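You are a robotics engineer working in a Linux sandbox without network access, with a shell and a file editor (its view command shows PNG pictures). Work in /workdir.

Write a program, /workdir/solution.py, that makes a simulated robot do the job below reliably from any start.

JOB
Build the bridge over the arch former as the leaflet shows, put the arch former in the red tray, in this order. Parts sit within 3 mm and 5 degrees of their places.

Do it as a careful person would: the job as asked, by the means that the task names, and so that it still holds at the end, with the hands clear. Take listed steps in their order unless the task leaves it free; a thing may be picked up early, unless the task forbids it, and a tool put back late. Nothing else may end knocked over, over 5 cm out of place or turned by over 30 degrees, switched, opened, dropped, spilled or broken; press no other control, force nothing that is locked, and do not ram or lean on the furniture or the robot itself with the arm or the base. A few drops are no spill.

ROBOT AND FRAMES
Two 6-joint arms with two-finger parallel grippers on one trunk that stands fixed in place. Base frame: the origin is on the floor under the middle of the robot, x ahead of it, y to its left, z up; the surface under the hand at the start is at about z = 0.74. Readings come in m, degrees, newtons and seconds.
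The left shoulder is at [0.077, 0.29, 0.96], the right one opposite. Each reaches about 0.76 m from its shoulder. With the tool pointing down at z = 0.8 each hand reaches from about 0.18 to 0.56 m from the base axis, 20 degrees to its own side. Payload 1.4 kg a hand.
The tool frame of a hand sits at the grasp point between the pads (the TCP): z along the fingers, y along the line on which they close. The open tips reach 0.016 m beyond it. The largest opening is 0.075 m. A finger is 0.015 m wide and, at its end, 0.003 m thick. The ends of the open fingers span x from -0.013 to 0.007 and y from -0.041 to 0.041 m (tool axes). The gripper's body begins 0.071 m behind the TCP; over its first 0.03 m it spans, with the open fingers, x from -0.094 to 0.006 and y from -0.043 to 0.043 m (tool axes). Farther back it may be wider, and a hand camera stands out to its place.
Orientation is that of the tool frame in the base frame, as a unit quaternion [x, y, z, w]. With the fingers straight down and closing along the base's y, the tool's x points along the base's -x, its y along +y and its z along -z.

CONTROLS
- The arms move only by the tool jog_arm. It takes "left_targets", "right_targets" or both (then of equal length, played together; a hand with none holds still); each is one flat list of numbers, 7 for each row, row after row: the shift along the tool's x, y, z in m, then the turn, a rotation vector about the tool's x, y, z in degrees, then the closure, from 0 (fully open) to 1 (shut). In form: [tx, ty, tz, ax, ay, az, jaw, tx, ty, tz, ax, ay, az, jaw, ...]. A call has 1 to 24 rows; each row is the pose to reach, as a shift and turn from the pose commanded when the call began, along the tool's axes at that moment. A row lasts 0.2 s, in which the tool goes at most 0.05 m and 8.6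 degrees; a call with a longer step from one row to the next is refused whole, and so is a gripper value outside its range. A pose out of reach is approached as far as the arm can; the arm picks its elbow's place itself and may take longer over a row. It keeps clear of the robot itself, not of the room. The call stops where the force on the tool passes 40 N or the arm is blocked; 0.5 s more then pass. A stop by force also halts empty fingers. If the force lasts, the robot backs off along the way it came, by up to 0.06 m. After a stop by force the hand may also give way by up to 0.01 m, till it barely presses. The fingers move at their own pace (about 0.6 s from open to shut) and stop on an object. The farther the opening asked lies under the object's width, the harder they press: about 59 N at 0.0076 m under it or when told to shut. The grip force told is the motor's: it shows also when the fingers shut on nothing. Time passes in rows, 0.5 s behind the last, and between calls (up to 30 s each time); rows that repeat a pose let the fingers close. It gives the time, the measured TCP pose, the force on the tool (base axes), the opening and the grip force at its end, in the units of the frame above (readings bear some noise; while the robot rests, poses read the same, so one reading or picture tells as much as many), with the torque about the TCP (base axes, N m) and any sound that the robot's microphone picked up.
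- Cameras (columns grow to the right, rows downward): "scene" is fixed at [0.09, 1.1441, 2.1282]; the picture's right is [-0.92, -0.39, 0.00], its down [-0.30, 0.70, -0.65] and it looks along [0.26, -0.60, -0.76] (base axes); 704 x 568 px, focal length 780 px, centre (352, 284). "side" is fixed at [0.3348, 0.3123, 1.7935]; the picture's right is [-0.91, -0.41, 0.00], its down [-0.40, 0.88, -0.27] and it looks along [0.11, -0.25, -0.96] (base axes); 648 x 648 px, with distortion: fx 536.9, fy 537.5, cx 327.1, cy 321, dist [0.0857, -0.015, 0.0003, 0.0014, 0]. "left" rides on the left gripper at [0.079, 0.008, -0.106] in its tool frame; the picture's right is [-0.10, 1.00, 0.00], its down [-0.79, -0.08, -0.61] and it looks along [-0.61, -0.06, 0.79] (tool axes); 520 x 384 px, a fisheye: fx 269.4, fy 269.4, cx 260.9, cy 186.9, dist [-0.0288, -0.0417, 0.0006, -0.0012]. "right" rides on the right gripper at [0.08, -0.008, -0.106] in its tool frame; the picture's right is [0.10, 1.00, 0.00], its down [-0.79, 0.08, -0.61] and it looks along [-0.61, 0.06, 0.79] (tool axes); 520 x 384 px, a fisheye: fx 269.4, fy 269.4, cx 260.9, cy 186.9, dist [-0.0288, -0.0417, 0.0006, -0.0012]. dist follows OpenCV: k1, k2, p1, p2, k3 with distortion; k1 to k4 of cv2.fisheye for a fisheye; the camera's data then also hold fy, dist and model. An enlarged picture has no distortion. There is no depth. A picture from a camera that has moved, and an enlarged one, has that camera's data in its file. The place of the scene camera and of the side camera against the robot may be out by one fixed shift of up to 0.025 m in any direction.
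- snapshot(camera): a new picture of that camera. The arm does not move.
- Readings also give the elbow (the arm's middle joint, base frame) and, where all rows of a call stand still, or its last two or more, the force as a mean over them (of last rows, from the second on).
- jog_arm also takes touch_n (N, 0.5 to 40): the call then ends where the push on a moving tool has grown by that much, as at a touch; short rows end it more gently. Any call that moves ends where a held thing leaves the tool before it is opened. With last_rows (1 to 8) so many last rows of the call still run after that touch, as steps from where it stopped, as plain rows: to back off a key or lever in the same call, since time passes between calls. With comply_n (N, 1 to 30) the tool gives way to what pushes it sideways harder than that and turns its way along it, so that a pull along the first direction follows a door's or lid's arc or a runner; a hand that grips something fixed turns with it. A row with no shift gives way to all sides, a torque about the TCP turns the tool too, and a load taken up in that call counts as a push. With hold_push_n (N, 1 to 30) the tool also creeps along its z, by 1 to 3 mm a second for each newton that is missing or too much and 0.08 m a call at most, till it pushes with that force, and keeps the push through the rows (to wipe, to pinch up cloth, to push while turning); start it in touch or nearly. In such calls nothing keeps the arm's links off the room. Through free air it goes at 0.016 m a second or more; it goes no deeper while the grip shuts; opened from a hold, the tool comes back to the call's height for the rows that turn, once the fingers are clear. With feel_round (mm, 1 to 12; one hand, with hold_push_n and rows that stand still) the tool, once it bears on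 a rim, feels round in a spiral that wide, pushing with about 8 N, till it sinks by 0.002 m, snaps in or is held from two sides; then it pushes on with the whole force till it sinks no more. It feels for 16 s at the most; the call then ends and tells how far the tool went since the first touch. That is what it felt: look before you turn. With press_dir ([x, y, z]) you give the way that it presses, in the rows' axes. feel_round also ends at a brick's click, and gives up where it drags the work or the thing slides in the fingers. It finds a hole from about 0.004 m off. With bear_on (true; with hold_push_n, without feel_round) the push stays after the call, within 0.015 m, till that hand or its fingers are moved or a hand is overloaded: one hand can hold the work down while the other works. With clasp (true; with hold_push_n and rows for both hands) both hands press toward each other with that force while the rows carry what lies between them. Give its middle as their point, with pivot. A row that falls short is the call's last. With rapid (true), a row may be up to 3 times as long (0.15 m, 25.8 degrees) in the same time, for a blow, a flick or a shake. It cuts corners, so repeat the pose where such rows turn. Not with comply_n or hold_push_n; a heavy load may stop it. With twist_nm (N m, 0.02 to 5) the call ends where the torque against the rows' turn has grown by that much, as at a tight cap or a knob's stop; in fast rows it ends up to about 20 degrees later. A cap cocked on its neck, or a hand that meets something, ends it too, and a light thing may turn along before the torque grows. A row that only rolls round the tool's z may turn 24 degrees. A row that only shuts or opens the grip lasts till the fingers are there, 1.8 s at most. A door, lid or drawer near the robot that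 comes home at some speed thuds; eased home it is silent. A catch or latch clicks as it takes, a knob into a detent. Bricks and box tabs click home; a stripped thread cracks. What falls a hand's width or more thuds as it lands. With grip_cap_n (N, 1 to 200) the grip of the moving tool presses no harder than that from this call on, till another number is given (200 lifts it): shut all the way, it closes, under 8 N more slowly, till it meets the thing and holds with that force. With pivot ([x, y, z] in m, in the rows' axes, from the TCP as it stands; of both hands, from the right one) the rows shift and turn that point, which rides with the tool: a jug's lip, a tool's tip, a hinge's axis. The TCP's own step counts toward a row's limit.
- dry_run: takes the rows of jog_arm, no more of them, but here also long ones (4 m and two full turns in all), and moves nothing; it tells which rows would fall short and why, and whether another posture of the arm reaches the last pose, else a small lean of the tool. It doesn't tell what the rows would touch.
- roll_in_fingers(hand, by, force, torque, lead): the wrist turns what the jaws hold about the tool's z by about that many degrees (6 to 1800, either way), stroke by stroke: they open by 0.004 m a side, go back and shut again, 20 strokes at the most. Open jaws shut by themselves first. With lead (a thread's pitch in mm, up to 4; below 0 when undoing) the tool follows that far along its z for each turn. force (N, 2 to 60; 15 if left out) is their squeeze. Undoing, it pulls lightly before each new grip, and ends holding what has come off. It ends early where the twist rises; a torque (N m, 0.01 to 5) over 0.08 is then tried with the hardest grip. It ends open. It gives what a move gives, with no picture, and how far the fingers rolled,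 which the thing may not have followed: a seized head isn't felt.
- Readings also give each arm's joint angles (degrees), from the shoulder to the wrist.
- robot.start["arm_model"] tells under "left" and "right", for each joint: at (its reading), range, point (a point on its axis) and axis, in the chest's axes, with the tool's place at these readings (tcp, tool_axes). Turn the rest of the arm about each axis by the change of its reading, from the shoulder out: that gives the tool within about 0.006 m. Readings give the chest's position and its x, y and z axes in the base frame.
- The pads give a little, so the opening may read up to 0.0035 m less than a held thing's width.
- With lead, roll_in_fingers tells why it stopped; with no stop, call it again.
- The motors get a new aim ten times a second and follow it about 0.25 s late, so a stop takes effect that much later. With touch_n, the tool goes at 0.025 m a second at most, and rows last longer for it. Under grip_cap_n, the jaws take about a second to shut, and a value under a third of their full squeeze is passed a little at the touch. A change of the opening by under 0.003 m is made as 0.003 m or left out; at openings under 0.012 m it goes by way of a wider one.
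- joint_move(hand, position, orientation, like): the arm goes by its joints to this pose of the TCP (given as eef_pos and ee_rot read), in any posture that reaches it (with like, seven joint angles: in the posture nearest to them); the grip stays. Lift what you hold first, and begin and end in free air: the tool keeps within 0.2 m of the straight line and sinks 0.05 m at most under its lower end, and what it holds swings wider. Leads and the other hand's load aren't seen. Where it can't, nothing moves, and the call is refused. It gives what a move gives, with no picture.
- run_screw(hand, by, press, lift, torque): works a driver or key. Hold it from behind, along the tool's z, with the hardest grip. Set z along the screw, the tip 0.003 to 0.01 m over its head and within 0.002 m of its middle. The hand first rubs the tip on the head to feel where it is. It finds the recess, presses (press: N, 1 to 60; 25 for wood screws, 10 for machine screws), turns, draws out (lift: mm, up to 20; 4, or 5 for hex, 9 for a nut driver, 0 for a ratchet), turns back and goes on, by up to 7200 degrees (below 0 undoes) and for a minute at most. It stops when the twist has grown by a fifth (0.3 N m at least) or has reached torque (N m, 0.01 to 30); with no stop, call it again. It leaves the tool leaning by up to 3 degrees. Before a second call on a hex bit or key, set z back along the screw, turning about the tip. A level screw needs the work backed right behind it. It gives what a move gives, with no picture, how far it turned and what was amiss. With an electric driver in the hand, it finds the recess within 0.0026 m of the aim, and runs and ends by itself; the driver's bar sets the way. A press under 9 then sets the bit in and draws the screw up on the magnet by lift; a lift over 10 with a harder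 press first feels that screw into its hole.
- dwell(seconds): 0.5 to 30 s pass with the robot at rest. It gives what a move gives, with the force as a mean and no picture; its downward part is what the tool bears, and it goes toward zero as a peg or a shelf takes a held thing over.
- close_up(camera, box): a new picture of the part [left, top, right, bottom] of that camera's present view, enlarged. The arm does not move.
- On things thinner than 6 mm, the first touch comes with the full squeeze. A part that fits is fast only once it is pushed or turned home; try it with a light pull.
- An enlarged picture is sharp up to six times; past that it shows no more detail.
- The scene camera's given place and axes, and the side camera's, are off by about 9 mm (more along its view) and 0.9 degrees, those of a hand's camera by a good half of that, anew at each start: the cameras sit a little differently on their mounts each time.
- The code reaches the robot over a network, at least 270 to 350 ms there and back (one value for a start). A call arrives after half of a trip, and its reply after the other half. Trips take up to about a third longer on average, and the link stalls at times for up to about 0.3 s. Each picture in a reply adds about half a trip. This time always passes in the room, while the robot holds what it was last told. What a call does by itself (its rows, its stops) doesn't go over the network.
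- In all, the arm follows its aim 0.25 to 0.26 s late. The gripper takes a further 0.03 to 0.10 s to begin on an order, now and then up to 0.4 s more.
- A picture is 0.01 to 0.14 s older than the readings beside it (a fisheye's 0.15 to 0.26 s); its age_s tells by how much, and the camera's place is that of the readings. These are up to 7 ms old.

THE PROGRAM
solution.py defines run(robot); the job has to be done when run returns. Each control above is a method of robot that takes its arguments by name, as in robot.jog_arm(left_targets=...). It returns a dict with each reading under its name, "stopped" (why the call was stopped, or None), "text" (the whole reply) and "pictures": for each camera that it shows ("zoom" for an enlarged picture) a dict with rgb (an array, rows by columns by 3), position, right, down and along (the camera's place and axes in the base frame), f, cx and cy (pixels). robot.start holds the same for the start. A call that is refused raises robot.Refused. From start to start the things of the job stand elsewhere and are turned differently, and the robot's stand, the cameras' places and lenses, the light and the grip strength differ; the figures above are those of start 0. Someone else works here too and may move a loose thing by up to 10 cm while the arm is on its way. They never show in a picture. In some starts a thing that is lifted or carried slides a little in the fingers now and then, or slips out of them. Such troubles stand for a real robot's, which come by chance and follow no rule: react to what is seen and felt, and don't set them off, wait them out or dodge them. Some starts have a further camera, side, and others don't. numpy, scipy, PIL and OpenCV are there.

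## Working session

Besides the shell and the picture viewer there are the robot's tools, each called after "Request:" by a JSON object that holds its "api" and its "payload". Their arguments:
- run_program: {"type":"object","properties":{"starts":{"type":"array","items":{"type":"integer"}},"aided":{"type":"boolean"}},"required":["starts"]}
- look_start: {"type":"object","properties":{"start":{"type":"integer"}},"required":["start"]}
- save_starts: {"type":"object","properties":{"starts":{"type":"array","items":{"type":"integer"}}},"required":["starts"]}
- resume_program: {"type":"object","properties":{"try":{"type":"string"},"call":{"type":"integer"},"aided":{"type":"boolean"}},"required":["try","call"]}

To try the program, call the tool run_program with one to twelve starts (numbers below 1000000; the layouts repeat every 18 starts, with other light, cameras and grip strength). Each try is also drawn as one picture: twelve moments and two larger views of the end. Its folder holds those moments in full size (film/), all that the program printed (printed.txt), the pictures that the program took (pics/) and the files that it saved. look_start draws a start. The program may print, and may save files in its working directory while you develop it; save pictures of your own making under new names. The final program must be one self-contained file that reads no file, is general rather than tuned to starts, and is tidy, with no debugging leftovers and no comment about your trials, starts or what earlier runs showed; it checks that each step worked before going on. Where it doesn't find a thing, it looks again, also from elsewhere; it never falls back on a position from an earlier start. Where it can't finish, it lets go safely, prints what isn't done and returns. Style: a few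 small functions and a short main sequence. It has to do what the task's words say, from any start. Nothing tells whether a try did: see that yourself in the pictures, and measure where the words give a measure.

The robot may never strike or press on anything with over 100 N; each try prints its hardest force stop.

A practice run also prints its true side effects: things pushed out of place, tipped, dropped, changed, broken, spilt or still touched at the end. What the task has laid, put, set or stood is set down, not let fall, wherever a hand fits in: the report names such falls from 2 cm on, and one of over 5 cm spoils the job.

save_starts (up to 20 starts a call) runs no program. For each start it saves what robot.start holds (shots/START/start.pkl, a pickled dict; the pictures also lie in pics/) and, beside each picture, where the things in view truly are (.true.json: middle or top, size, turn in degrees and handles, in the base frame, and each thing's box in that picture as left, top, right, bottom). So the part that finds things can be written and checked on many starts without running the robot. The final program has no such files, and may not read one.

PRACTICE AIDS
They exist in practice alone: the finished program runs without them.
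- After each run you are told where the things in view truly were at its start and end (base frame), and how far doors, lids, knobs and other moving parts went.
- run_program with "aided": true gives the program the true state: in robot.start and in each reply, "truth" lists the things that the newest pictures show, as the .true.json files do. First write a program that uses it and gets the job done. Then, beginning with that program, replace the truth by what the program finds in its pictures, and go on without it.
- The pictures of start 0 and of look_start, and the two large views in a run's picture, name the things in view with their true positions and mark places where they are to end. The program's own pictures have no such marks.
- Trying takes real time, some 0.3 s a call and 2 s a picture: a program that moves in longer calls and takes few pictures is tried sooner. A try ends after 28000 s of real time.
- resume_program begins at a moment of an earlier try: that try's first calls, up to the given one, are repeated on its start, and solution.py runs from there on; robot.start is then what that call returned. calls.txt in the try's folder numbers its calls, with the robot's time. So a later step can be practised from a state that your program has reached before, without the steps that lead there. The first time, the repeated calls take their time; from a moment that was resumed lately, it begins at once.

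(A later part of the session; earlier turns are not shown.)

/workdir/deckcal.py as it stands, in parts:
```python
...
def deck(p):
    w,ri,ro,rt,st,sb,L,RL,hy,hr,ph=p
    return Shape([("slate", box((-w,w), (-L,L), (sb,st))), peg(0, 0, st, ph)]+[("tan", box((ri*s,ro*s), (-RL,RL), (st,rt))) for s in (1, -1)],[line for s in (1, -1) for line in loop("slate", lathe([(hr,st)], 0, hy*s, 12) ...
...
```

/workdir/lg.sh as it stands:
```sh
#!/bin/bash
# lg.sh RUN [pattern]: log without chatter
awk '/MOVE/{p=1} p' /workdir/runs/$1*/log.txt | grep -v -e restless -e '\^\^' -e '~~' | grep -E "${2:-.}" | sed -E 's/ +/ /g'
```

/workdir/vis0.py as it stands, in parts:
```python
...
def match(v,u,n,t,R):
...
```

```bash
cd /workdir && ./lg.sh 042_start285 'MOVE|TROUBLE|STEP|PUSH|REPICK|FUSED|LOST|END' | cut -c1-130; awk '/STEP 3/{f=1} f{print}' runs/042_start285/log.txt | grep -E 'DRAW|TRUTH|SITS|REST|STEP|FUSED|PUSH' | sed -E 's/ +/ /g; s/ y-?(89|9[01]) t[0-9]+\)/)/g; s/a1.*s3/s3/; s/ p1.*//' | cut -c1-200 | head -90
```

```text
[64] MOVE left former w40 twist 0 from [508.13 -36.46] to [332.21 415.54 740. ] last=False tilt 0 lean d24 real 266 cpu 27 sim 133
[77] MOVE left former w40 twist 0 from [332.21 415.54] to [576.21 51.54 756. ] last=True tilt 0 lean u42 real 330 cpu 29 sim 184
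[104] MOVE left abutment w44 twist 0 from [ 385.16 -171.79] to [576.18 151.04 751.15] last=True tilt 3 lean d24 real 431 cpu 33 si
[109] MOVE left abutment w44 twist 0 from [ 389.92 -176.71] to [576.18 151.04 751.15] last=True tilt 3 lean d24 real 452 cpu 36 si
[145] MOVE right abutment w44 twist 0 from [ 395.29 -370.1 ] to [576.18 -47.96 751.15] last=True tilt 3 lean u30 real 589 cpu 42 s
[173] MOVE left stone w44 twist 0 from [421.91 368.14] to [ 364.21 -168.46 740. ] last=False tilt 0 lean u18 real 688 cpu 48 sim 3
[186] MOVE right stone w44 twist 0 from [ 364.21 -168.46] to [576.21 -7.68 786.43] last=True tilt 0 lean u42 real 747 cpu 50 sim 4
[195] TROUBLE the right arm did not get there: stopped in row 9 (right hand): the held thing left the tool; the commanded pose is 
[224] MOVE right stone w44 twist 0 from [ 362.25 -172.91] to [576.2 -7.68 787.19] last=True tilt 2 lean d48 real 872 cpu 67 sim 52
[243] MOVE left stone w44 twist 0 from [506.88 309.04] to [576.21 110.76 786.43] last=True tilt 0 lean u36 real 941 cpu 71 sim 581
[268] MOVE left stone w44 twist 0 from [454.14 479.24] to [420.21 95.54 740. ] last=False tilt 0 lean u6 real 1015 cpu 76 sim 635
[281] MOVE right stone w44 twist 0 from [420.21 95.54] to [576.21 8.51 802.62] last=True tilt 0 lean d54 real 1065 cpu 78 sim 669
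[302] MOVE left stone w44 twist 0 from [534.71 515.54] to [576.21 94.56 802.62] last=True tilt 0 lean u36 real 1146 cpu 83 sim 721
[331] MOVE left stone w44 twist 0 from [684.87 349.28] to [576. 28.92 816.08] last=True tilt 8 lean d37 real 1240 cpu 88 sim 780
[335] TROUBLE the stone is not where it was seen
[363] MOVE left stone w44 twist 0 from [681.15 362.31] to [576. 28.92 816.08] last=True tilt 8 lean d37 real 1343 cpu 103 sim 862
[367] MOVE left stone w44 twist 0 from [687.72 357.66] to [576. 28.92 816.08] last=True tilt 8 lean d37 real 1361 cpu 104 sim 878
[393] MOVE left stone w31 twist 0 from [450.47 162.77] to [576.21 76.63 820.63] last=True tilt 0 lean d25 real 1455 cpu 107 sim 92
[413] MOVE left keystone w44 twist 0 from [357.95 263.55] to [575.88 51.54 820.42] last=True tilt 10 lean d26 real 1538 cpu 112 si
[446] FUSED keys9 [ 1.54 -0.09 1.29 -0.44 -4.21 -0.18] 3
[453] FUSED ston7 [ 1.79 -0.07 -0.35 0.25 -0.32 0.04] 3
[453] PUSH keys9 [ 1.54 -0.09 1.29 -0.44 -4.21 -0.18] [-0. -0. -1.] left 30 0 -90 1.75
[471] FUSED keys9 [ 1.51 -0.15 0.95 -0.36 -4.22 -0.22] 3
[471] PUSH keys9 [ 1.51 -0.15 0.95 -0.36 -4.22 -0.22] [-0. -0. -1.] left 30 0 -90 1.75
[489] FUSED keys9 [ 1.14 -0.22 -0.47 -0.06 -1.37 -0.12] 3
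[496] FUSED ston7 [ 1.01 -0.35 0.05 0.01 -0.17 -0.81] 3
[504] FUSED keys9 [ 1.51 -0.29 -0.01 -0.14 -2.48 -0.05] 3
[514] FUSED keys9 [ 1.12 0.04 1.02 -0.3 -3.69 -0.26] 3
[514] REPICK ['keys9']
[514] MOVE left keystone w44 twist -12 from [578.16 51.51] to [575.56 51.54 821.92] last=True tilt 14 lean d23 real 1895 cpu 154 s
[547] FUSED keys9 [ 1.99 -0.07 0.51 -0.47 -1.33 -0.56] 3
[547] PUSH keys9 [1.99 0. 0. 0. 0. 0. ] [-1. -0. -0.] left 5 -15 90 0.75
[561] STEP 2
[561] MOVE left pier w26 twist 0 from [ 461.64 -182.84] to [576.21 168.94 789.4 ] last=True tilt 0 lean d48 real 2045 cpu 165 sim 
[584] MOVE right pier w26 twist 0 from [ 333.77 -280.97] to [576.21 -65.86 789.4 ] last=True tilt 0 lean d30 real 2133 cpu 169 sim
[604] MOVE left deck w50 twist 0 from [346.92 53.19] to [576.21 51.54 844.8 ] last=True tilt 0 lean u36 real 2214 cpu 175 sim 1394
[638] MOVE right lamp w14 twist 0 from [ 317.47 -345.37] to [576.21 51.54 853.5 ] last=True tilt 0 lean d42 real 2339 cpu 180 sim 
[666] FUSED keys9 [ 0.46 0.17 -0.31 0.01 -0.1 0.29] 3
[679] FUSED ston4 [ 1.3 0.58 0.47 -0.18 0.81 -1.48] 3
[686] FUSED keys9 [-0.29 0.03 0.1 0.13 0.49 -0.01] 3
[705] FUSED ston7 [ 1.32 -0.56 0.48 0.26 -0.66 -0.35] 3
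[710] STEP 3
[716] MOVE left former w22 twist 0 from [577.79 51.55] to [508.21 51.54 756. ] last=True tilt 0 lean d36 [-83.02 0. 22.77] real 26
[754] STEP 4
[776] STEP 5
[776] MOVE right former w22 twist 0 from [504.27 49.08] to [ 600.87 -296.83 743.36] last=True tilt 0 lean d24 real 2853 cpu 227 si
[798] END [] real 2920 cpu 232
[710] STEP 3
[718] REST [ 2.28 0.08 -0.2 -0.11 -0.29 -0.39]
[721] DRAW [ 2.03 0.19 0.15 -0.08 -0.98 -0.37] [0.22 0. 0.1 ]
[721] TRUTH f0(0,0.0,-0.3) s3(-1,-1.1,0.8) s4(1,0.1,0.8) s5(0,-0.2,-0.3) s6(1,0.2,-0.3) s7(1,-0.3,-0.6) s8(-1,0.3,-0.6) k9(0,0.0,0.2)
[723] DRAW [ 2.67 0.41 -0.31 0.03 -0.33 -0.24] [ 1.5 1. -0.01]
[723] TRUTH f0(0,0.0,-0.3) s3(-1,-1.1,0.8) s4(1,0.1,0.8) s5(0,-0.2,-0.3) s6(1,0.2,-0.3) s7(1,-0.3,-0.6) s8(-1,0.3,-0.6) k9(0,0.0,0.2)
[725] DRAW [ 0.08 -0.06 0.22 -0.16 -0.95 -0.29] [ 2.75 0.55 -0.03]
[725] TRUTH f0(-2,0.0,-0.3) s3(-1,-1.1,0.8) s4(1,0.1,0.8) s5(0,-0.2,-0.3) s6(1,0.2,-0.3) s7(1,-0.3,-0.6) s8(-1,0.3,-0.6) k9(0,0.0,0.2)
[727] DRAW [-1.74 -0.14 0.2 -0.14 -0.96 -0.11] [ 4.55 0.05 -0.01]
[727] TRUTH f0(-4,0.0,-0.3) s3(-1,-1.1,0.8) s4(1,0.1,0.8) s5(0,-0.2,-0.3) s6(1,0.2,-0.3) s7(1,-0.3,-0.6) s8(-1,-0.7,-0.6) k9(0,0.0,0.2)
[729] DRAW [-5.54 -0.47 0.25 -0.15 -0.88 -0.19] [ 5.01 -0.24 0.11]
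[729] TRUTH f0(-7,-1.0,-0.3) s3(-1,-1.1,0.8) s4(1,0.1,0.8) s5(0,-0.2,-0.3) s6(1,0.2,-0.3) s7(1,-0.3,-0.6) s8(-2,-0.7,-0.6) k9(-1,0.0,0.2)
[731] DRAW [-12.1 -0.4 0.16 -0.13 -0.53 -0.11] [ 2.78 -0.49 0.35]
[731] TRUTH f0(-14,-1.0,0.7) s3(-1,-1.1,0.8) s4(1,0.1,0.8) s5(0,-0.2,-0.3) s6(1,0.2,-0.3) s7(0,-0.3,-0.6) s8(-2,-0.7,-0.6) k9(-1,0.0,0.2)
[733] DRAW [-13.43 -0.31 -0.29 -0.22 -0.62 -0.24] [ 4.37 -0.52 0.21]
[733] TRUTH f0(-16,0.0,-0.3) s3(-1,-1.1,0.8) s4(1,0.1,0.8) s5(0,-0.2,-0.3) s6(1,0.2,-0.3) s7(0,-0.3,-0.6) s8(-2,-0.7,-0.6) k9(-2,0.0,0.2)
[735] DRAW [-17.09 -0.33 -0.64 -0.26 -0.29 -0.16] [ 5.16 -0.91 0.13]
[735] TRUTH f0(-19,0.0,-0.3) s3(-1,-1.1,0.8) s4(1,0.1,0.8) s5(0,-0.2,-0.3) s6(1,0.2,-0.3) s7(0,-0.3,-0.6) s8(-2,-0.7,-0.6) k9(-2,0.0,0.2)
[737] DRAW [-21.84 0.44 -0.75 -0.16 -0.25 -0.23] [ 3.91 -0.2 0.2 ]
[737] TRUTH f0(-24,0.0,-0.3) s3(-1,-1.1,0.8) s4(1,0.1,0.8) s5(0,-0.2,-0.3) s6(1,0.2,-0.3) s7(0,-0.3,-0.6) s8(-3,0.3,0.4) k9(-2,0.0,0.2)
[739] DRAW [-24.65 0.15 -0.18 -0.3 -0.85 -0.37] [ 4.52 -0.41 0.12]
[739] TRUTH f0(-28,0.0,-0.3) s3(-1,-1.1,0.8) s4(1,0.1,0.8) s5(0,-0.2,-0.3) s6(1,0.2,-0.3) s7(0,-0.3,-0.6) s8(-3,0.3,-0.6) k9(-2,0.0,0.2)
[741] DRAW [-30.36 0.45 -0.67 -0.15 -0.27 -0.16] [ 3.4 -0.08 0.33]
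[741] TRUTH s3(-1,-1.1,0.8) s4(1,0.1,0.8) s5(0,-0.2,-0.3) s6(1,0.2,-0.3) s7(0,-0.3,-0.6) s8(-3,0.3,0.4) k9(-2,0.0,0.2)
[743] DRAW [-33.8 0.53 -0.69 -0.17 -0.09 -0.11] [ 4.11 -0.1 0.53]
[743] TRUTH s3(-1,-1.1,0.8) s4(1,1.1,0.8) s5(-1,-0.2,-0.3) s6(1,0.2,-0.3) s7(-1,-0.3,-0.6) s8(-3,0.3,-0.6) k9(-3,0.0,0.2)
[745] DRAW [-37.32 -0.12 -0.68 -0.13 -0.02 0.01] [ 4.6 -0.43 0.7 ]
[745] TRUTH s3(-1,-1.1,0.8) s4(1,1.1,0.8) s5(-1,-0.2,-0.3) s6(0,0.2,-0.3) s7(-1,-0.3,-0.6) s8(-3,0.3,-0.6) k9(-3,0.0,0.2)
[747] DRAW [-41.29 0.92 -0.69 -0.09 -0.21 -0. ] [4.44 0.8 0.21]
[747] TRUTH s3(-1,-1.1,0.8) s4(1,1.1,0.8) s5(-1,-0.2,-0.3) s6(0,0.2,-0.3) s7(-1,-0.3,-0.6) s8(-4,0.3,0.4) k9(-3,0.0,0.2)
[749] DRAW [-44.26 0.12 -0.79 -0.19 -0.21 -0.06] [5.04 0.16 0.24]
[749] TRUTH s3(-1,-1.1,0.8) s4(1,1.1,0.8) s5(-1,-0.2,-0.3) s6(0,0.2,-0.3) s7(-1,-0.3,-0.6) s8(-4,0.3,0.4) k9(-3,0.0,0.2)
[751] DRAW [-69.4 -1.44 -0.88 -0.04 -0.13 -0.14] [ 3.61 -0.63 0.18]
[751] TRUTH s3(-1,-1.1,0.8) s4(1,1.1,0.8) s5(-1,-0.2,-0.3) s6(0,0.2,-0.3) s7(-1,-0.3,-0.6) s8(-4,0.3,0.4) k9(-3,0.0,0.2)
[754] STEP 4
[757] SITS abut1 [-0.56 -0.08 1.24 -0.3 0.98 -0.41] 0.77 127
[758] SITS ston6 [ 1.45 1.21 -0.38 -0.27 -0.42 -0.22] 0.78 121
[759] SITS ston4 [ 2.25 1.03 -0.08 -0.33 -0.02 0.3 ] 0.72 109
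[760] SITS keys9 [-1.49 -0.22 0.03 -0.07 0.61 -0.13] 0.79 125
[761] SITS ston8 [-2.26 0.22 -0.09 -0.12 -0.3 -0.05] 0.78 134
[761] TRUTH s3(-1,-1.1,0.8) s4(1,1.1,0.8) s5(-1,-0.2,-0.3) s6(0,0.2,-0.3) s7(-1,-0.3,-0.6) s8(-4,0.3,0.4) k9(-3,0.0,0.2)
[763] SITS deck12 [ 0.16 -0.27 -0.06 0.08 -0.09 0.12] 0.83 581
[764] SITS pier10 [ 0.63 0.19 -0.17 0.16 -0.18 -0.49] 0.79 146
[765] SITS lamp13 [ 0.11 0.27 0.16 0.22 0. -0. ] 0.65 188
[765] TRUTH s3(-1,-1.1,0.8) s4(1,1.1,0.8) s5(-1,-0.2,-0.3) s6(0,0.2,-0.3) s7(-1,-0.3,-0.6) s8(-4,0.3,0.4) k9(-3,0.0,0.2)
[769] SITS abut2 [ 0.7 -0.39 -0.11 0.06 -0.16 0.57] 0.52 110
[770] SITS ston3 [ 1.17 -1.37 -0.05 0.28 -0.19 -0.06] 0.75 137
[771] SITS ston5 [ 0.72 -0.59 -0.19 0.08 -0.23 -0.48] 0.68 176
[772] SITS keys9 [-1.71 -0.15 0.03 -0.01 0.22 -0.07] 0.82 132
[773] SITS ston7 [ 0.29 -0.1 -0.16 -0.09 0.15 0.22] 0.73 138
[773] TRUTH s3(-1,-1.1,0.8) s4(1,1.1,0.8) s5(-1,-0.2,-0.3) s6(0,0.2,-0.3) s7(-1,-0.3,-0.6) s8(-4,0.3,0.4) k9(-3,0.0,0.2)
[775] SITS deck12 [-0.04 -0.1 0.13 -0. -0.13 0.02] 0.88 568
[775] SITS pier11 [-0.11 0.11 -0.04 0.02 -0.03 0.04] 0.82 61
[776] SITS lamp13 [-0.23 -0.1 0.26 -0.17 0.02 -0. ] 0.62 151
[776] TRUTH s3(-1,-1.1,0.8) s4(1,1.1,0.8) s5(-1,-0.2,-0.3) s6(0,0.2,-0.3) s7(-1,-0.3,-0.6) s8(-4,0.3,0.4) k9(-3,0.0,0.2)
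[776] STEP 5
[799] TRUTH s3(-1,-1.1,0.8) s4(1,1.1,0.8) s5(-1,-0.2,-0.3) s6(0,0.2,-0.3) s7(-1,-0.3,-0.6) s8(-4,0.3,0.4) k9(-3,0.0,0.2)
```

```bash
cd /workdir && cat > stats8.py <<'EOF'
import re,glob,sys,numpy as np
np.set_printoptions(precision=1,suppress=True,linewidth=190)
num=lambda s:np.array(re.findall(r'-?\d+\.?\d*(?:e-?\d+)?',s),float)
for d in sorted(sum((glob.glob(f'/workdir/runs/{r}*') for r in sys.argv[1:]),[])):
    try:t=open(d+'/log.txt').read()
    except OSError:continue
    out=[]
    for a,b in (('STEP 1','STEP 2'),('STEP 2','STEP 3'),('STEP 4','STEP 5')):
        if a not in t or b not in t:out.append('');continue
        L=t[t.index(a):t.index(b)].split('\n');E=[];pend=[]
        for l in L:
            m=re.search(r'SITS (ston|keys)(\d) \[(.*?)\]',l)
            if m:pend.append((m[2],num(m[3])[0]))
            if 'TRUTH' in l:
                T=dict(re.findall(r' [ks](\d)\((-?\d+),',l))
                E+=[x-float(T[r]) for r,x in pend if r in T];pend=[]
        E=np.array(E[-12:]);out.append(f'{E.mean():4.1f}±{E.std():3.1f}' if len(E) else '')
    D=[l for l in t.split('\n') if 'SITS deck12 [' in l];T=re.findall(r'd12\((.*?)\)',t)
    print(d[14:].replace('_start',':'),*out,'| deck',*[num(l.split('[')[2].split(']')[0])[2:5] for l in D[:3]],T[-1] if T else '')
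EOF
python3 stats8.py 034 035 037 040 042
```

```text
035:204 -0.8±1.3 -1.4±2.4 -0.3±1.1 | deck [-0.2 -0.1 -0.1] [ 0.1 -0.1 -0.1] [ 0.1 -0.1 -0.2] 0,-1.0,-0.1 y-90 t0
035:221  1.4±0.7  0.2±1.1  0.6±1.7 | deck [ 0.1  0.1 -0.1] [ 0.1  0.  -0.2] [-0.  -0.1 -0.1] 0,0.0,-0.1 y-90 t0
035:222  0.9±0.6   | deck 
035:223 -0.0±1.6 -0.8±2.2 -1.2±1.9 | deck [-0.  -0.1 -0.2] [-0.   0.1 -0.2] [ 0.  -0.  -0.3] 0,0.0,-0.1 y-90 t0
035:224  0.8±0.7  0.3±0.6  1.5±1.6 | deck [-0.5 -0.   0.1] [ 0.  0. -0.] [ 0.  -0.1 -0.1] -1,1.0,-0.1 y-91 t0
035:225  0.9±0.3  0.8±0.8  1.1±0.3 | deck [ 8.1 -0.6  0.8] [0.3 0.  0.1] [0.3 0.  0.1] 0,0.0,-0.1 y-90 t0
037:236  0.3±0.6 -0.7±1.6  0.5±0.7 | deck [-2.7  1.  -1.8] [-0.1 -0.   0.3] [-0.  -0.2 -0.2] 1,-1.0,-0.1 y-90 t0
037:239  0.2±0.7  0.0±0.9  0.1±1.1 | deck [-3.1 -0.2 -3.5] [-0.  -0.  -0.2] [ 0.1 -0.1 -0.2] 0,-1.0,-0.1 y-90 t0
037:240 -0.7±0.8 -0.6±2.7 -0.5±1.2 | deck [-0.2  0.  -0.2] [-0.   0.1 -0.3] [-0.  -0.1 -0.1] 1,0.0,-0.1 y-90 t0
037:241    | deck 
037:242 -0.7±1.0  0.4±0.7  0.6±1.3 | deck [-5.7  0.3 -0.4] [ 0.3  0.2 -0.2] [ 0.2  0.1 -0.1] 0,1.0,-0.1 y-90 t0
037:243  0.6±0.3  0.2±0.5  0.1±1.4 | deck [ 0.7 -0.2  0.1] [-0.  -0.1  0.1] [ 0.1 -0.  -0. ] -1,-1.0,-0.1 y-90 t0
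037:245 -0.0±0.8  0.2±0.8 -0.3±1.2 | deck [-0.6 -0.5  2. ] [ 0.   0.  -0.1] [ 0.  -0.  -0.2] 0,0.0,-0.1 y-90 t0
037:247 -0.7±0.8 -0.3±1.0 -0.3±1.2 | deck [ 0.  -0.   0.2] [-0.   0.  -0.2] [ 0.1 -0.  -0.3] 0,0.0,-0.1 y-90 t0
037:248 -0.9±1.2 -0.0±0.5 -0.6±1.3 | deck [0.8 0.1 1.8] [ 0.   0.1 -0.2] [ 0.  -0.1 -0.3] 1,0.0,-0.1 y-90 t0
037:249  0.6±1.2 -0.1±0.6  0.7±1.2 | deck [-0.3 -0.1  0. ] [-0.1  0.2 -0.1] [-0.   0.  -0.1] 0,1.0,-0.1 y90 t0
040:262  0.4±0.6  0.5±1.6  | deck [-0.9 -0.1  2.4] [-0.1  0.1 -0.1] [ 0.   0.  -0.2] 0,0.0,-0.1 y-90 t0
040:263  0.1±0.4  0.1±0.9  0.0±1.2 | deck [0.2 0.4 2.1] [-0.   0.  -0.1] [-0.  -0.1 -0.1] 0,0.0,-0.1 y-90 t0
040:264  0.3±0.4 -0.5±1.3  0.6±0.7 | deck [-0.1  0.1  0.2] [-0.1  0.1 -0. ] [-0. -0. -0.] -1,0.0,-0.1 y90 t0
040:265 -0.5±1.8 -0.5±1.4 -0.1±1.1 | deck [-0.3 -0.2  0.2] [ 0.1  0.1 -0.1] [ 0.   0.1 -0.1] -1,1.0,-0.1 y-90 t0
040:266  0.2±0.5 -0.0±0.9  0.1±1.0 | deck [-0.  -0.1  0.2] [ 0.1  0.1 -0. ] [ 0.1  0.1 -0.1] -1,1.0,-0.1 y-90 t0
040:267    | deck 
040:268  0.1±1.1  0.6±0.5  0.7±0.5 | deck [-0.   0.  -0.1] [-0.   0.1  0. ] [-0.   0.1 -0. ] -1,1.0,-0.1 y90 t0
040:269  0.3±0.5  0.3±0.7  0.7±0.4 | deck [ 0.8 -0.2 -8.2] [0.1 0.1 0. ] [ 0.   0.1 -0.1] -1,1.0,-0.1 y90 t0
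040:275  1.1±1.0  0.5±1.7  0.8±1.6 | deck [-0.2  0.   0. ] [ 0.   0.  -0.2] [-0.  -0.  -0.1] 0,0.0,-0.1 y-90 t0
040:277  1.1±0.5  0.4±1.0  1.5±1.2 | deck [-0.  -0.2 -0.2] [ 0.  -0.1  0. ] [ 0.1 -0.1 -0.1] -1,-1.0,-0.1 y-90 t0
042:278 -0.4±0.9  0.9±1.2  0.8±0.8 | deck [-0.1  0.2  0.1] [-0.  -0.1 -0.1] [-0.1 -0.1 -0. ] 0,-1.0,-0.1 y-90 t0
042:281 -0.1±1.1  0.4±0.9  0.4±1.1 | deck [0.4 0.2 1.7] [ 0.1  0.2 -0.1] [ 0.   0.1 -0.1] -1,1.0,-0.1 y-90 t0
042:283  0.0±0.6 -0.3±1.0  0.1±1.5 | deck [0.1 0.  0.1] [ 0.1  0.1 -0. ] [ 0.1  0.  -0.1] -1,1.0,-0.1 y-90 t0
042:284 -0.8±1.1  0.3±0.6 -0.2±1.2 | deck [-4.8 -0.1  0.8] [ 0.1  0.2 -0.1] [ 0.1  0.2 -0. ] -1,1.0,-0.1 y-90 t0
042:285  0.1±1.0  0.5±1.2  1.6±0.3 | deck [0.  0.1 0.3] [-0.   0.  -0.1] [ 0.1  0.  -0.1] 0,0.0,-0.1 y90 t0
042:288 -0.3±1.3  0.7±0.6  0.5±2.0 | deck [0.  0.  0.1] [-0.   0.  -0.3] [-0.  -0.1 -0.2] 1,-1.0,-0.1 y90 t0
042:290  0.0±0.7 -0.1±1.1 -0.0±1.6 | deck [0.  0.1 0. ] [-0.1  0.1  0.2] [-0.   0.1 -0. ] -1,1.0,-0.1 y-90 t0
042:293  0.2±1.1 -0.3±1.7  0.1±1.5 | deck [-2.9 -0.2 -3.3] [ 0.  -0.1 -0.2] [ 0.1 -0.1 -0.1] -1,-1.0,-0.1 y-90 t0
042:294 -0.2±1.9  0.8±1.0  0.3±2.3 | deck [ 4.8  0.3 -6.3] [  3.1   2.  -19.2] [  3.7   1.5 -19.4] 0,0.0,-0.1 y-91 t0
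042:295 -0.6±1.4 -0.1±0.9 -0.4±1.5 | deck [ 3.1  1.6 -1.2] [ 0.9  0.9 -0.3] [ 0.1  0.1 -0.2] -2,0.0,4.9 y-89 t2
```

```bash
cd /workdir && grep -H -E "FUSED (deck|pier|lamp)" runs/03[4-8]*/log.txt runs/04*/log.txt | sed -E 's/runs\///; s/_start/:/; s/\/log.txt//; s/ +/ /g' | cut -c1-100; n=$(grep -n "MOVE.*deck" runs/042_start294/log.txt | head -1 | cut -d: -f1); tail -n +$n runs/042_start294/log.txt | grep -v -e restless -e LAG -e found -e ston -e keys| sed -E 's/ +/ /g; s/TRUTH.*p10/TRUTH p10/' | cut -c1-160 | head -80
```

```text
035:225:[518] FUSED deck12 [ 0.85 -0.08 -0. 0.07 0.13 -0.13] 3
037:242:[526] FUSED deck12 [ 0.4 0.18 0.56 0.17 -0.07 -0.09] 3
038:241:[480] FUSED deck12 [-0.3 0. 0.54 0.02 0.19 -0.05] 3
040:269:[419] FUSED deck12 [-0.09 0.47 -0.07 0.04 0.07 0.14] 3
042:284:[455] FUSED deck12 [-0.4 0.49 0.43 0.16 -0.01 0.01] 3
042:294:[511] FUSED deck12 [ 0.53 0.11 1.98 1.23 -19.06 1.29] 3
042:294:[635] FUSED deck12 [ -1.17 -0.25 3.18 1.09 -19.06 1.16] 3
042:295:[537] FUSED pier10 [ 1.54 -0.5 -1.52 -0.98 -0.21 -1. ] 3
[480] MOVE left deck w50 twist 0 from [471.63 94.8 ] to [627.91 57.59 850.12] last=True tilt 14 lean u33 real 1802 cpu 117 sim 1114
[484] #230 lying deck 0.75 546 [ 0.68 4.42 -0.45 0.15 0.27 -0.08]
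[486] #231 lying deck 0.69 481 [ 0.6 -0.06 0.14 0.03 0.19 0.04]
[491] #232 bridge plate 0.66 322 [-0.91 -0.82 0.32 0.15 -0. -0.09]
[491] #233 held deck 0.62 455 [-0.25 -1.47 1.02 0.11 0. 0.2 ]
[491] goal [ -0.65 0. 5.32 -21.94 -0. 178.66] 4.79977858942977
[493] #234 held deck 0.60 455 [-0.06 -0.19 0.01 -0.02 0. -0.03]
[493] hover miss [1.02 1.84 0. 0.37 0. 0.56]
[494] settle [ 0.84 -0.02 -0.21]
[495] settle [-1.16 0.18 -3.11]
[496] settle [-0.26 0.58 -0.11]
[497] lag [-0.25 0.14 4.3 -0.22 -0.15 -0.34]
[498] #235 held deck 0.61 454 [-0.02 -0.03 0.05 0.03 0. -0.01]
[498] end miss [-0.21 0.53 4.6 -0.18 -0.13 -0.2 ] 3.1
[502] #236 bridge plate 0.54 392 [-0.19 0.1 -0.67 0.08 -0.01 0.08]
[502] #237 built deck 0.73 742 [-6.38 -1.23 4.8 0.34 -6.31 -0.15]
[502] SITS deck12 [-6.86 -1.24 4.77 0.33 -6.31 -0.14] 0.73 742
[505] TRUTH p10(1,-0.4,0.4 y90 t0) p11(0,-0.6,0.4 y90 t0) d12(-7,-1.0,6.9 y-90 t22)
[507] #241 bridge plate 0.66 424 [-0.1 -0.26 0.32 0. 0.12 -0.2 ]
[507] #242 built deck 0.69 578 [ 0.67 -0.11 3.37 1.91 -19.22 1.96]
[507] SITS deck12 [ -0.77 -0.28 3.13 1.96 -19.21 1.96] 0.69 578
[507] TRUTH p10(1,-0.4,0.4 y90 t0) p11(0,-0.6,0.4 y90 t0) d12(-7,-1.0,6.9 y-90 t22)
[509] #243 bridge plate 0.65 448 [-0.33 0.12 -0.02 -0.04 0.08 -0.17]
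[509] #244 built deck 0.70 579 [ 0.88 0.12 3.95 1.47 -19.37 1.85]
[509] SITS deck12 [ -0.57 -0.01 3.7 1.52 -19.37 1.83] 0.7 579
[509] TRUTH p10(1,-0.4,0.4 y90 t0) p11(0,-0.6,0.4 y90 t0) d12(-7,-1.0,6.9 y-90 t22)
[511] #245 bridge plate 0.65 466 [-0.08 1.46 -1.11 -0.2 0.23 0.04]
[511] #246 built deck 0.66 689 [ 2.66 -0.39 -0.13 0.21 -18.6 0.13]
[511] SITS deck12 [ 1.27 -0.41 -0.35 0.2 -18.6 0.07] 0.66 689
[511] TRUTH p10(1,-0.4,0.4 y90 t0) p11(0,-0.6,0.4 y90 t0) d12(-7,-1.0,6.9 y-90 t22)
[511] FUSED deck12 [ 0.53 0.11 1.98 1.23 -19.06 1.29] 3
[513] #247 bridge plate 0.62 648 [-0.43 -0.76 0.37 -0.33 0.05 -0.26]
[514] TRUTH p10(1,-0.4,0.4 y90 t0) p11(0,-0.6,0.4 y90 t0) d12(-7,-1.0,6.9 y-90 t22)
[516] #249 bridge plate 0.64 669 [-0.33 -0.81 0.8 -0.27 -0.02 -0.25]
[516] TRUTH p10(1,-0.4,0.4 y90 t0) p11(0,-0.6,0.4 y90 t0) d12(-7,-1.0,6.9 y-90 t22)
[518] #251 bridge plate 0.62 605 [-0.13 1.34 0.03 -0.1 0.23 0.08]
[519] TRUTH p10(1,-0.4,0.4 y90 t0) p11(0,-0.6,0.4 y90 t0) d12(-7,-1.0,6.9 y-90 t22)
[521] #253 bridge plate 0.56 638 [-1.15 -0.87 1.27 0.22 -0.1 0.1 ]
[522] TRUTH p10(1,-0.4,0.4 y90 t0) p11(0,-0.6,0.4 y90 t0) d12(-7,-1.0,6.9 y-90 t22)
[524] #255 bridge plate 0.57 667 [-0.84 -0.52 1.16 0.18 -0.11 0.11]
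[524] TRUTH p10(1,-0.4,0.4 y90 t0) p11(0,-0.6,0.4 y90 t0) d12(-7,-1.0,6.9 y-90 t22)
[526] #257 bridge plate 0.63 506 [ 0.66 1.54 -0.85 -0.01 0.08 0.04]
[527] TRUTH p10(1,-0.4,0.4 y90 t0) p11(0,-0.6,0.4 y90 t0) d12(-7,-1.0,6.9 y-90 t22)
[527] REPICK ['deck12']
[527] MOVE right deck w50 twist 0 from [630.51 57.82] to [628.35 57.59 847.86] last=True tilt 8 lean d72 real 1957 cpu 131 sim 1212
[532] #259 lying deck 0.39 740 [-0.46 -0.13 2.54 0.41 -2.45 0.28]
[532] TROUBLE the deck is not where it was seen
[540] #260 bridge plate 0.70 692 [ 1.07 0.04 -0.71 -0.05 -0.03 0.01]
[540] #261 built former 0.73 200 [ 0.02 -0.03 -0.14 -0.02 0.09 -0.02]
[540] SITS form0 [-4.11 0.67 -0.14 -0.02 0.09 0.06] 0.73 200
[541] #262 built abutment 0.77 117 [-1.96 -0.35 1.67 0.01 1.88 -0.09]
[541] SITS abut1 [-1.32 -0.36 1.66 0.01 1.88 -0.09] 0.77 117
[545] TRUTH p10(1,-0.4,0.4 y90 t0) p11(0,-0.6,0.4 y90 t0) d12(-7,-1.0,6.9 y-90 t22)
[547] #267 bridge plate 0.61 728 [-0.46 -0.95 0.13 -0.1 0.01 -0.08]
[547] TRUTH p10(1,-0.4,0.4 y90 t0) p11(0,-0.6,0.4 y90 t0) d12(-7,-1.0,6.9 y-90 t22)
[549] #269 bridge plate 0.58 750 [-0.13 -0.99 0.27 -0.04 -0.05 -0.06]
[550] TRUTH p10(1,-0.4,0.4 y90 t0) p11(0,-0.6,0.4 y90 t0) d12(-7,-1.0,6.9 y-90 t22)
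[552] #271 bridge plate 0.62 588 [-0.05 1.34 -0.1 0.01 0.14 0.16]
[553] TRUTH p10(1,-0.4,0.4 y90 t0) p11(0,-0.6,0.4 y90 t0) d12(-7,-1.0,6.9 y-90 t22)
[555] #273 bridge plate 0.65 563 [-0.08 -0.91 -0.1 -0.03 -0.03 -0.1 ]
[555] TRUTH p10(1,-0.4,0.4 y90 t0) p11(0,-0.6,0.4 y90 t0) d12(-7,-1.0,6.9 y-90 t22)
[557] #275 bridge plate 0.66 569 [ 0.02 -0.48 -0.31 0.03 0.08 -0.04]
[557] TRUTH p10(1,-0.4,0.4 y90 t0) p11(0,-0.6,0.4 y90 t0) d12(-7,-1.0,6.9 y-90 t22)
[559] #277 bridge plate 0.66 647 [ 0.19 1.14 -1. -0.15 0.21 0.1 ]
[559] TRUTH p10(1,-0.4,0.4 y90 t0) p11(0,-0.6,0.4 y90 t0) d12(-7,-1.0,6.9 y-90 t22)
[561] #279 bridge plate 0.66 461 [ 0.65 -0.73 -1.2 0.24 0.08 -0.01]
[561] #280 built pier 0.82 82 [ 0.89 -0.06 0.17 -0.09 0.03 -0.24]
[561] SITS pier10 [ 0.91 -0.01 0.17 -0.09 0.03 -0.24] 0.82 82
[561] TRUTH p10(1,-0.4,0.4 y90 t0) p11(0,-0.6,0.4 y90 t0) d12(-7,-1.0,6.9 y-90 t22)
[564] #281 bridge plate 0.63 722 [-0.82 1.23 0.55 0.17 0.06 0.03]
[564] #282 built former 0.64 217 [-0.06 -0.02 -0.08 -0.09 0.1 -0.05]
[564] SITS form0 [-4.11 0.69 -0.08 -0.09 0.1 0.02] 0.64 217
[564] #283 built abutment 0.71 63 [-4.41 1.17 2.76 -0.14 1.69 -0.2 ]
[564] SITS abut2 [-3.84 1.23 2.74 -0.14 1.69 -0.2 ] 0.71 63
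[568] TRUTH p10(1,-0.4,0.4 y90 t0) p11(0,-0.6,0.4 y90 t0) d12(-7,-1.0,6.9 y-90 t22)
[570] #288 bridge plate 0.71 609 [ 0.36 -0.71 -0.44 0.26 0.16 -0.03]
[570] #289 built abutment 0.64 135 [-3.01 0.58 2.01 -0.32 1.42 0.23]
[570] SITS abut2 [-2.53 0.69 1.99 -0.32 1.42 0.22] 0.64 135
[570] TRUTH p10(1,-0.4,0.4 y90 t0) p11(0,-0.6,0.4 y90 t0) d12(-7,-1.0,6.9 y-90 t22)
[572] #290 bridge plate 0.71 551 [ 0.78 -0.46 0.6 0.14 0.04 -0.07]
```

```bash
cd /workdir && cat > stats9.py <<'EOF'
import re,glob,sys,numpy as np
np.set_printoptions(precision=1,suppress=True,linewidth=190)
num=lambda s:np.array(re.findall(r'-?\d+\.?\d*(?:e-?\d+)?',s),float)
for d in sorted(sum((glob.glob(f'/workdir/runs/{r}*') for r in sys.argv[1:]),[])):
    try:t=open(d+'/log.txt').read()
    except OSError:continue
    for seg in re.split(r'(?=\] MOVE )',t):
        if not re.match(r'\] MOVE \w+ deck.*last=True',seg) or 'end miss' not in seg:continue
        g=num(re.search(r'goal \[(.*?)\]',seg)[1]);tilt=abs(g[4]) if abs(g[5])<90 else 2*np.degrees(np.arctan(abs(g[3]/g[5])))
        room=float(re.search(r'goal \[.*?\] (\S+)',seg)[1])
        E=[num(x) for x in re.findall(r'end miss (.*)',seg)];Lg=[num(x)[:3] for x in re.findall(r'  lag (.*)',seg)]
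        T=re.findall(r'd12\((.*?)\)',seg)
        print(d[14:].replace('_start',':'),f'tilt {tilt:.0f} room {room:.0f}',re.search(r'lean (\S+)',seg)[1],*[f'lag{l} miss{e[[0,1,2,3,5]]} p{e[-1]}' for l,e in zip(Lg,E)],'->',T[0] if T else '')
EOF
python3 stats9.py 03 04 | grep -v 'tilt 0 ' | cut -c1-250; echo;  python3 stats9.py 037 04 | grep 'tilt 0 ' | cut -c1-200; ./lg.sh 042_start294 'MOVE|TROUBLE|STEP|PUSH|REPICK|LOST|END|deck' | awk '/^\[6[0-9][0-9]/' | cut -c1-150
```

```text
032:121 tilt 16 room 7 u30 lag[1.3 1.1 4.2] miss[0.8 2.2 4.1 0.3 0.4] p3.3 -> -2,1.0,4.9 y-90 t2
032:122 tilt 14 room 7 u30 lag[-0.   2.3  5.2] miss[0.1 3.4 5.7 0.4 0.1] p5.1 -> 
032:123 tilt 6 room 5 u19 lag[ 0.3 -1.2  1.8] miss[-0.3 -2.1  2.3 -0.4  0. ] p1.4 -> 0,-1.0,-0.1 y-90 t0
032:126 tilt 10 room 9 u36 lag[-0.9  3.   7.1] miss[-0.8  3.2  8.7  0.9  0.2] p9.1 lag[-0.2  3.1  7.3] miss[-0.1  3.1  9.2  1.3  0.3] p10.5 lag[0.3 0.6 0.9] miss[2.6 0.4 1.4 0.2 0.1] p-0.1 -> 0,0.0,-0.1 y90 t0
032:131 tilt 16 room 3 u38 lag[-0.3 -1.5  6.1] miss[-14.5  -0.2   6.1  -0.6  -0.3] p5.9 -> 
032:132 tilt 12 room 10 u34 lag[-1.3 -1.8  5. ] miss[-1.4 -2.4  4.5 -0.1 -0.1] p3.0 -> -1,-1.0,-0.1 y-90 t0
032:133 tilt 22 room 6 u33 lag[ 0.7 -1.4  3.3] miss[ 0.8 -1.7  3.5 -0.6 -0.3] p3.1 -> -8,-2.0,6.9 y90 t22
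033:149 tilt 12 room 2 u38 lag[ 0.  -0.7  3.1] miss[-1.2 -1.5  3.6 -0.5  0.2] p2.9 -> 0,-1.0,-0.1 y-90 t0
033:150 tilt 14 room 2 u33 lag[-0.4 -0.6  3.1] miss[-1.  -0.9  3.5 -0.3 -0.1] p2.1 -> -3,-1.0,4.9 y-90 t2
033:151 tilt 14 room 6 u33 lag[ 0.3 -0.5  2.5] miss[ 0.3 -0.3  3.1 -0.2  0. ] p1.8 -> 0,1.0,-0.1 y-90 t0
033:152 tilt 2 room 2 u24 lag[-1.3  1.   1.4] miss[-1.6  2.   2.   0.3  0.1] p0.8 -> 0,0.0,-0.1 y-90 t0
035:204 tilt 14 room 4 u33 lag[ 0.3 -0.8  1.4] miss[ 0.5 -1.9  2.1 -0.2  0.1] p0.5 -> 0,-1.0,-0.1 y-90 t0
035:221 tilt 14 room 8 u38 lag[1.6 0.1 3.3] miss[-0.   0.7  3.6 -0.2 -0.2] p2.3 -> 0,0.0,-0.1 y-90 t0
035:223 tilt 12 room 4 u38 lag[ 0.4 -0.6  2.6] miss[ 0.4 -1.5  2.9  0.2  0.2] p1.4 -> 0,0.0,-0.1 y-90 t0
035:224 tilt 2 room 6 u24 lag[0.2 1.1 1.9] miss[0.6 2.  2.2 0.5 0. ] p1.5 -> -1,1.0,-0.1 y-91 t0
036:222 tilt 14 room 5 u33 lag[ 0.6 -1.6  4.9] miss[ 0.7 -3.5  5.7 -0.5 -0.2] p4.8 -> 
037:239 tilt 12 room 3 u38 lag[ 0.  -0.2  1.3] miss[ 0.4 -1.1  2.5 -0.4 -0. ] p1.6 -> 0,-1.0,-0.1 y-90 t0
037:240 tilt 14 room 4 u33 lag[ 1.  -1.2  1.9] miss[ 1.1 -0.6  1.7  0.   0. ] p-0.3 -> 0,0.0,-0.1 y-90 t0
037:242 tilt 2 room 2 u24 lag[0.1 1.8 2.5] miss[-0.8  3.2  2.8  0.5  0. ] p2.1 -> 1,1.0,-0.1 y-90 t0
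037:247 tilt 4 room 3 u30 lag[-0.8  1.1  2.8] miss[-0.5  0.8  3.  -0.3  0.3] p1.7 -> 1,0.0,-0.1 y-90 t0
037:248 tilt 2 room 7 u36 lag[-0.   1.4  1.6] miss[-0.9  0.9  1.8  0.4  0.1] p0.9 -> -1,1.0,0.9 y-90 t0
037:249 tilt 2 room 5 u36 lag[-0.5  0.   3.1] miss[-1.5  0.9  2.6 -0.1 -0.1] p1.0 -> 0,1.0,-0.1 y90 t0
038:241 tilt 12 room 4 u38 lag[-0.1 -1.   2.3] miss[-0.2 -1.   2.8 -0.4  0.1] p1.7 -> -1,0.0,-0.1 y-90 t0
040:265 tilt 2 room 6 u36 lag[-0.3  1.7  2.1] miss[-1.2  2.6  2.3  0.1  0.2] p0.6 -> -1,1.0,-0.1 y-90 t0
040:266 tilt 2 room 6 u36 lag[-0.1  0.9  2.2] miss[-0.2  0.7  2.6  0.3  0. ] p1.4 -> -1,1.0,-0.1 y-90 t0
040:275 tilt 12 room 3 u38 lag[-0.6 -2.4  7.1] miss[ 0.6 -1.9  7.6 -2.5  0.1] p11.7 lag[-0.5 -0.9  3.4] miss[-0.8 -0.8  3.6 -0.5 -0.2] p2.9 -> 0,1.0,-0.1 y-90 t0
040:277 tilt 12 room 5 u38 lag[-0.1 -0.9  2.1] miss[-0.9 -1.5  2.  -0.1 -0.1] p0.5 -> -1,-1.0,-0.1 y-90 t0
041:267 tilt 2 room 6 u36 lag[ 0.6 -0.5  2.2] miss[-0.4  0.3  2.3 -0.4 -0.5] p1.2 -> -1,1.0,-0.1 y90 t0
042:278 tilt 2 room 4 u24 lag[-0.7  1.3  2.1] miss[-0.6  1.3  2.4  0.5 -0.1] p1.7 -> 0,-1.0,-0.1 y-90 t0
042:283 tilt 2 room 6 u36 lag[0.2 0.5 2.3] miss[ 0.2  1.1  2.8  0.1 -0. ] p1.2 -> -1,1.0,-0.1 y-90 t0
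042:284 tilt 2 room 7 u36 lag[-0.6  0.8  1.4] miss[-0.9  0.9  1.9  0.3  0. ] p0.7 -> -1,1.0,-0.1 y-90 t0
042:293 tilt 12 room 2 u38 lag[-0.4 -1.4  1.2] miss[ 0.2 -2.   1.9 -0.2 -0.1] p0.4 -> -1,-1.0,-0.1 y-90 t0
042:294 tilt 14 room 5 u33 lag[-0.2  0.1  4.3] miss[-0.2  0.5  4.6 -0.2 -0.2] p3.1 -> -7,-1.0,6.9 y-90 t22
042:294 tilt 8 room 1 d72 lag[0.7 0.  2.5] miss[-0.1 -0.   3.5 -0.3  0.2] p2.5 -> -1,-1.0,-0.1 y-90 t0
042:295 tilt 14 room 7 u33 lag[-0.2 -1.5  4.1] miss[-0.6 -2.1  3.4  0.5 -0. ] p2.7 -> -1,0.0,4.9 y-89 t2

037:236 tilt 0 room 11 d0 lag[ 0.3 -0.2  2.1] miss[ 0.8 -1.   2.   0.1 -0.2] p0.4 -> 1,-1.0,-0.1 y-90 t0
037:243 tilt 0 room 11 d18 lag[-0.2 -0.1  1.5] miss[-0.4  0.2  1.9  0.1 -0.1] p0.2 -> -1,0.0,-0.1 y-90 t0
037:245 tilt 0 room 10 u36 lag[-0.1  1.   1.7] miss[-0.   1.5  2.7  0.3  0.3] p1.4 -> 0,0.0,-0.1 y-90 t0
040:262 tilt 0 room 3 u18 lag[-0.1 -1.9  1.9] miss[-0.6 -2.2  1.7 -0.5  0.1] p0.8 -> 0,1.0,-0.1 y-90 t0
040:263 tilt 0 room 7 u36 lag[-0.8  0.6  2. ] miss[-0.6  1.   2.4  0.2  0.2] p1.0 -> 0,0.0,-0.1 y-90 t0
040:264 tilt 0 room 3 u18 lag[-0.9  0.9  2.2] miss[-1.7  1.3  1.9  0.1  0.1] p0.2 -> -1,0.0,-0.1 y90 t0
040:268 tilt 0 room 11 u6 lag[0.3 0.3 1.6] miss[-0.7  0.1  1.5 -0.1 -0.1] p-0.2 -> -1,0.0,-0.1 y90 t0
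040:269 tilt 0 room 5 u18 lag[-1.1 -1.3  1. ] miss[-0.7 -0.6  1.8 -0.6 -0.1] p1.2 -> -1,1.0,-0.1 y90 t0
042:281 tilt 0 room 5 u36 lag[-0.3  1.2  2.6] miss[-0.4  1.2  2.9  0.6  0.1] p2.3 -> 0,1.0,-0.1 y-90 t0
042:285 tilt 0 room 1 u36 lag[-1.2 -1.3  3. ] miss[-0.9 -2.7  4.7 -0.7 -0. ] p4.3 lag[-0.6 -0.1  3.1] miss[-0.1 -1.6  4.  -0.2  0. ] p2.6 -> 0,0.0,-0.1 y90 t0
042:288 tilt 0 room 3 u36 lag[ 0.4 -0.2  3.5] miss[ 0.6  0.   3.7 -0.7 -0. ] p3.4 -> 1,0.0,-0.1 y90 t0
042:290 tilt 0 room 14 d0 lag[-0.8  1.6  1.8] miss[-0.8  1.2  1.8  0.1 -0.1] p0.2 -> -1,1.0,-0.1 y-90 t0
[602] MISSING ['deck']
[629] MISSING ['deck']
[631] #311 built deck 0.69 574 [ 0.41 -0.12 3.51 1.79 -19.03 1.77]
[631] SITS deck12 [ -1.01 -0.28 3.27 1.79 -19.03 1.78] 0.69 574
[633] #313 built deck 0.70 586 [ -0.01 -0.31 4.46 1.35 -19.25 1.68]
[633] SITS deck12 [ -1.44 -0.43 4.21 1.37 -19.24 1.7 ] 0.7 586
[635] #315 built deck 0.67 704 [ 2.63 -2.28 0.13 0.14 -18.91 0.05]
[635] SITS deck12 [ 1.21 -2.29 -0.11 0.11 -18.91 0. ] 0.67 704
[635] FUSED deck12 [ -1.17 -0.25 3.18 1.09 -19.06 1.16] 3
[635] REPICK ['deck12']
[635] MOVE left deck w50 twist 0 from [628.81 57.44] to [628.23 57.59 848.62] last=True tilt 10 lean d72 real 2357 cpu 196 sim 1496
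[638] #316 lying deck 0.62 427 [-3.46 -0.09 4.07 -0.67 -2.39 -0.88]
[641] #317 lying deck 0.69 141 [-0.53 -1.57 0.55 -0.09 -0.45 -0.43]
[647] #319 held deck 0.71 255 [ 0.06 0.14 0.57 0.04 -0. 0.02]
[650] #320 held deck 0.50 138 [ 0.01 -0.01 0.08 -0.04 -0. -0.01]
[654] #321 held deck 0.59 138 [0.02 0.02 0.14 0.16 0. 0.04]
[658] #323 built deck 0.76 392 [-0.55 -0.23 0.56 0.09 0.2 0.07]
[658] SITS deck12 [-0.54 -0.24 0.56 0.09 0.2 0.06] 0.76 392
[658] MOVE right lamp w14 twist 0 from [ 430. -339.01] to [628.56 57.59 853.5 ] last=True tilt 0 lean d54 real 2427 cpu 198 sim 1538
```

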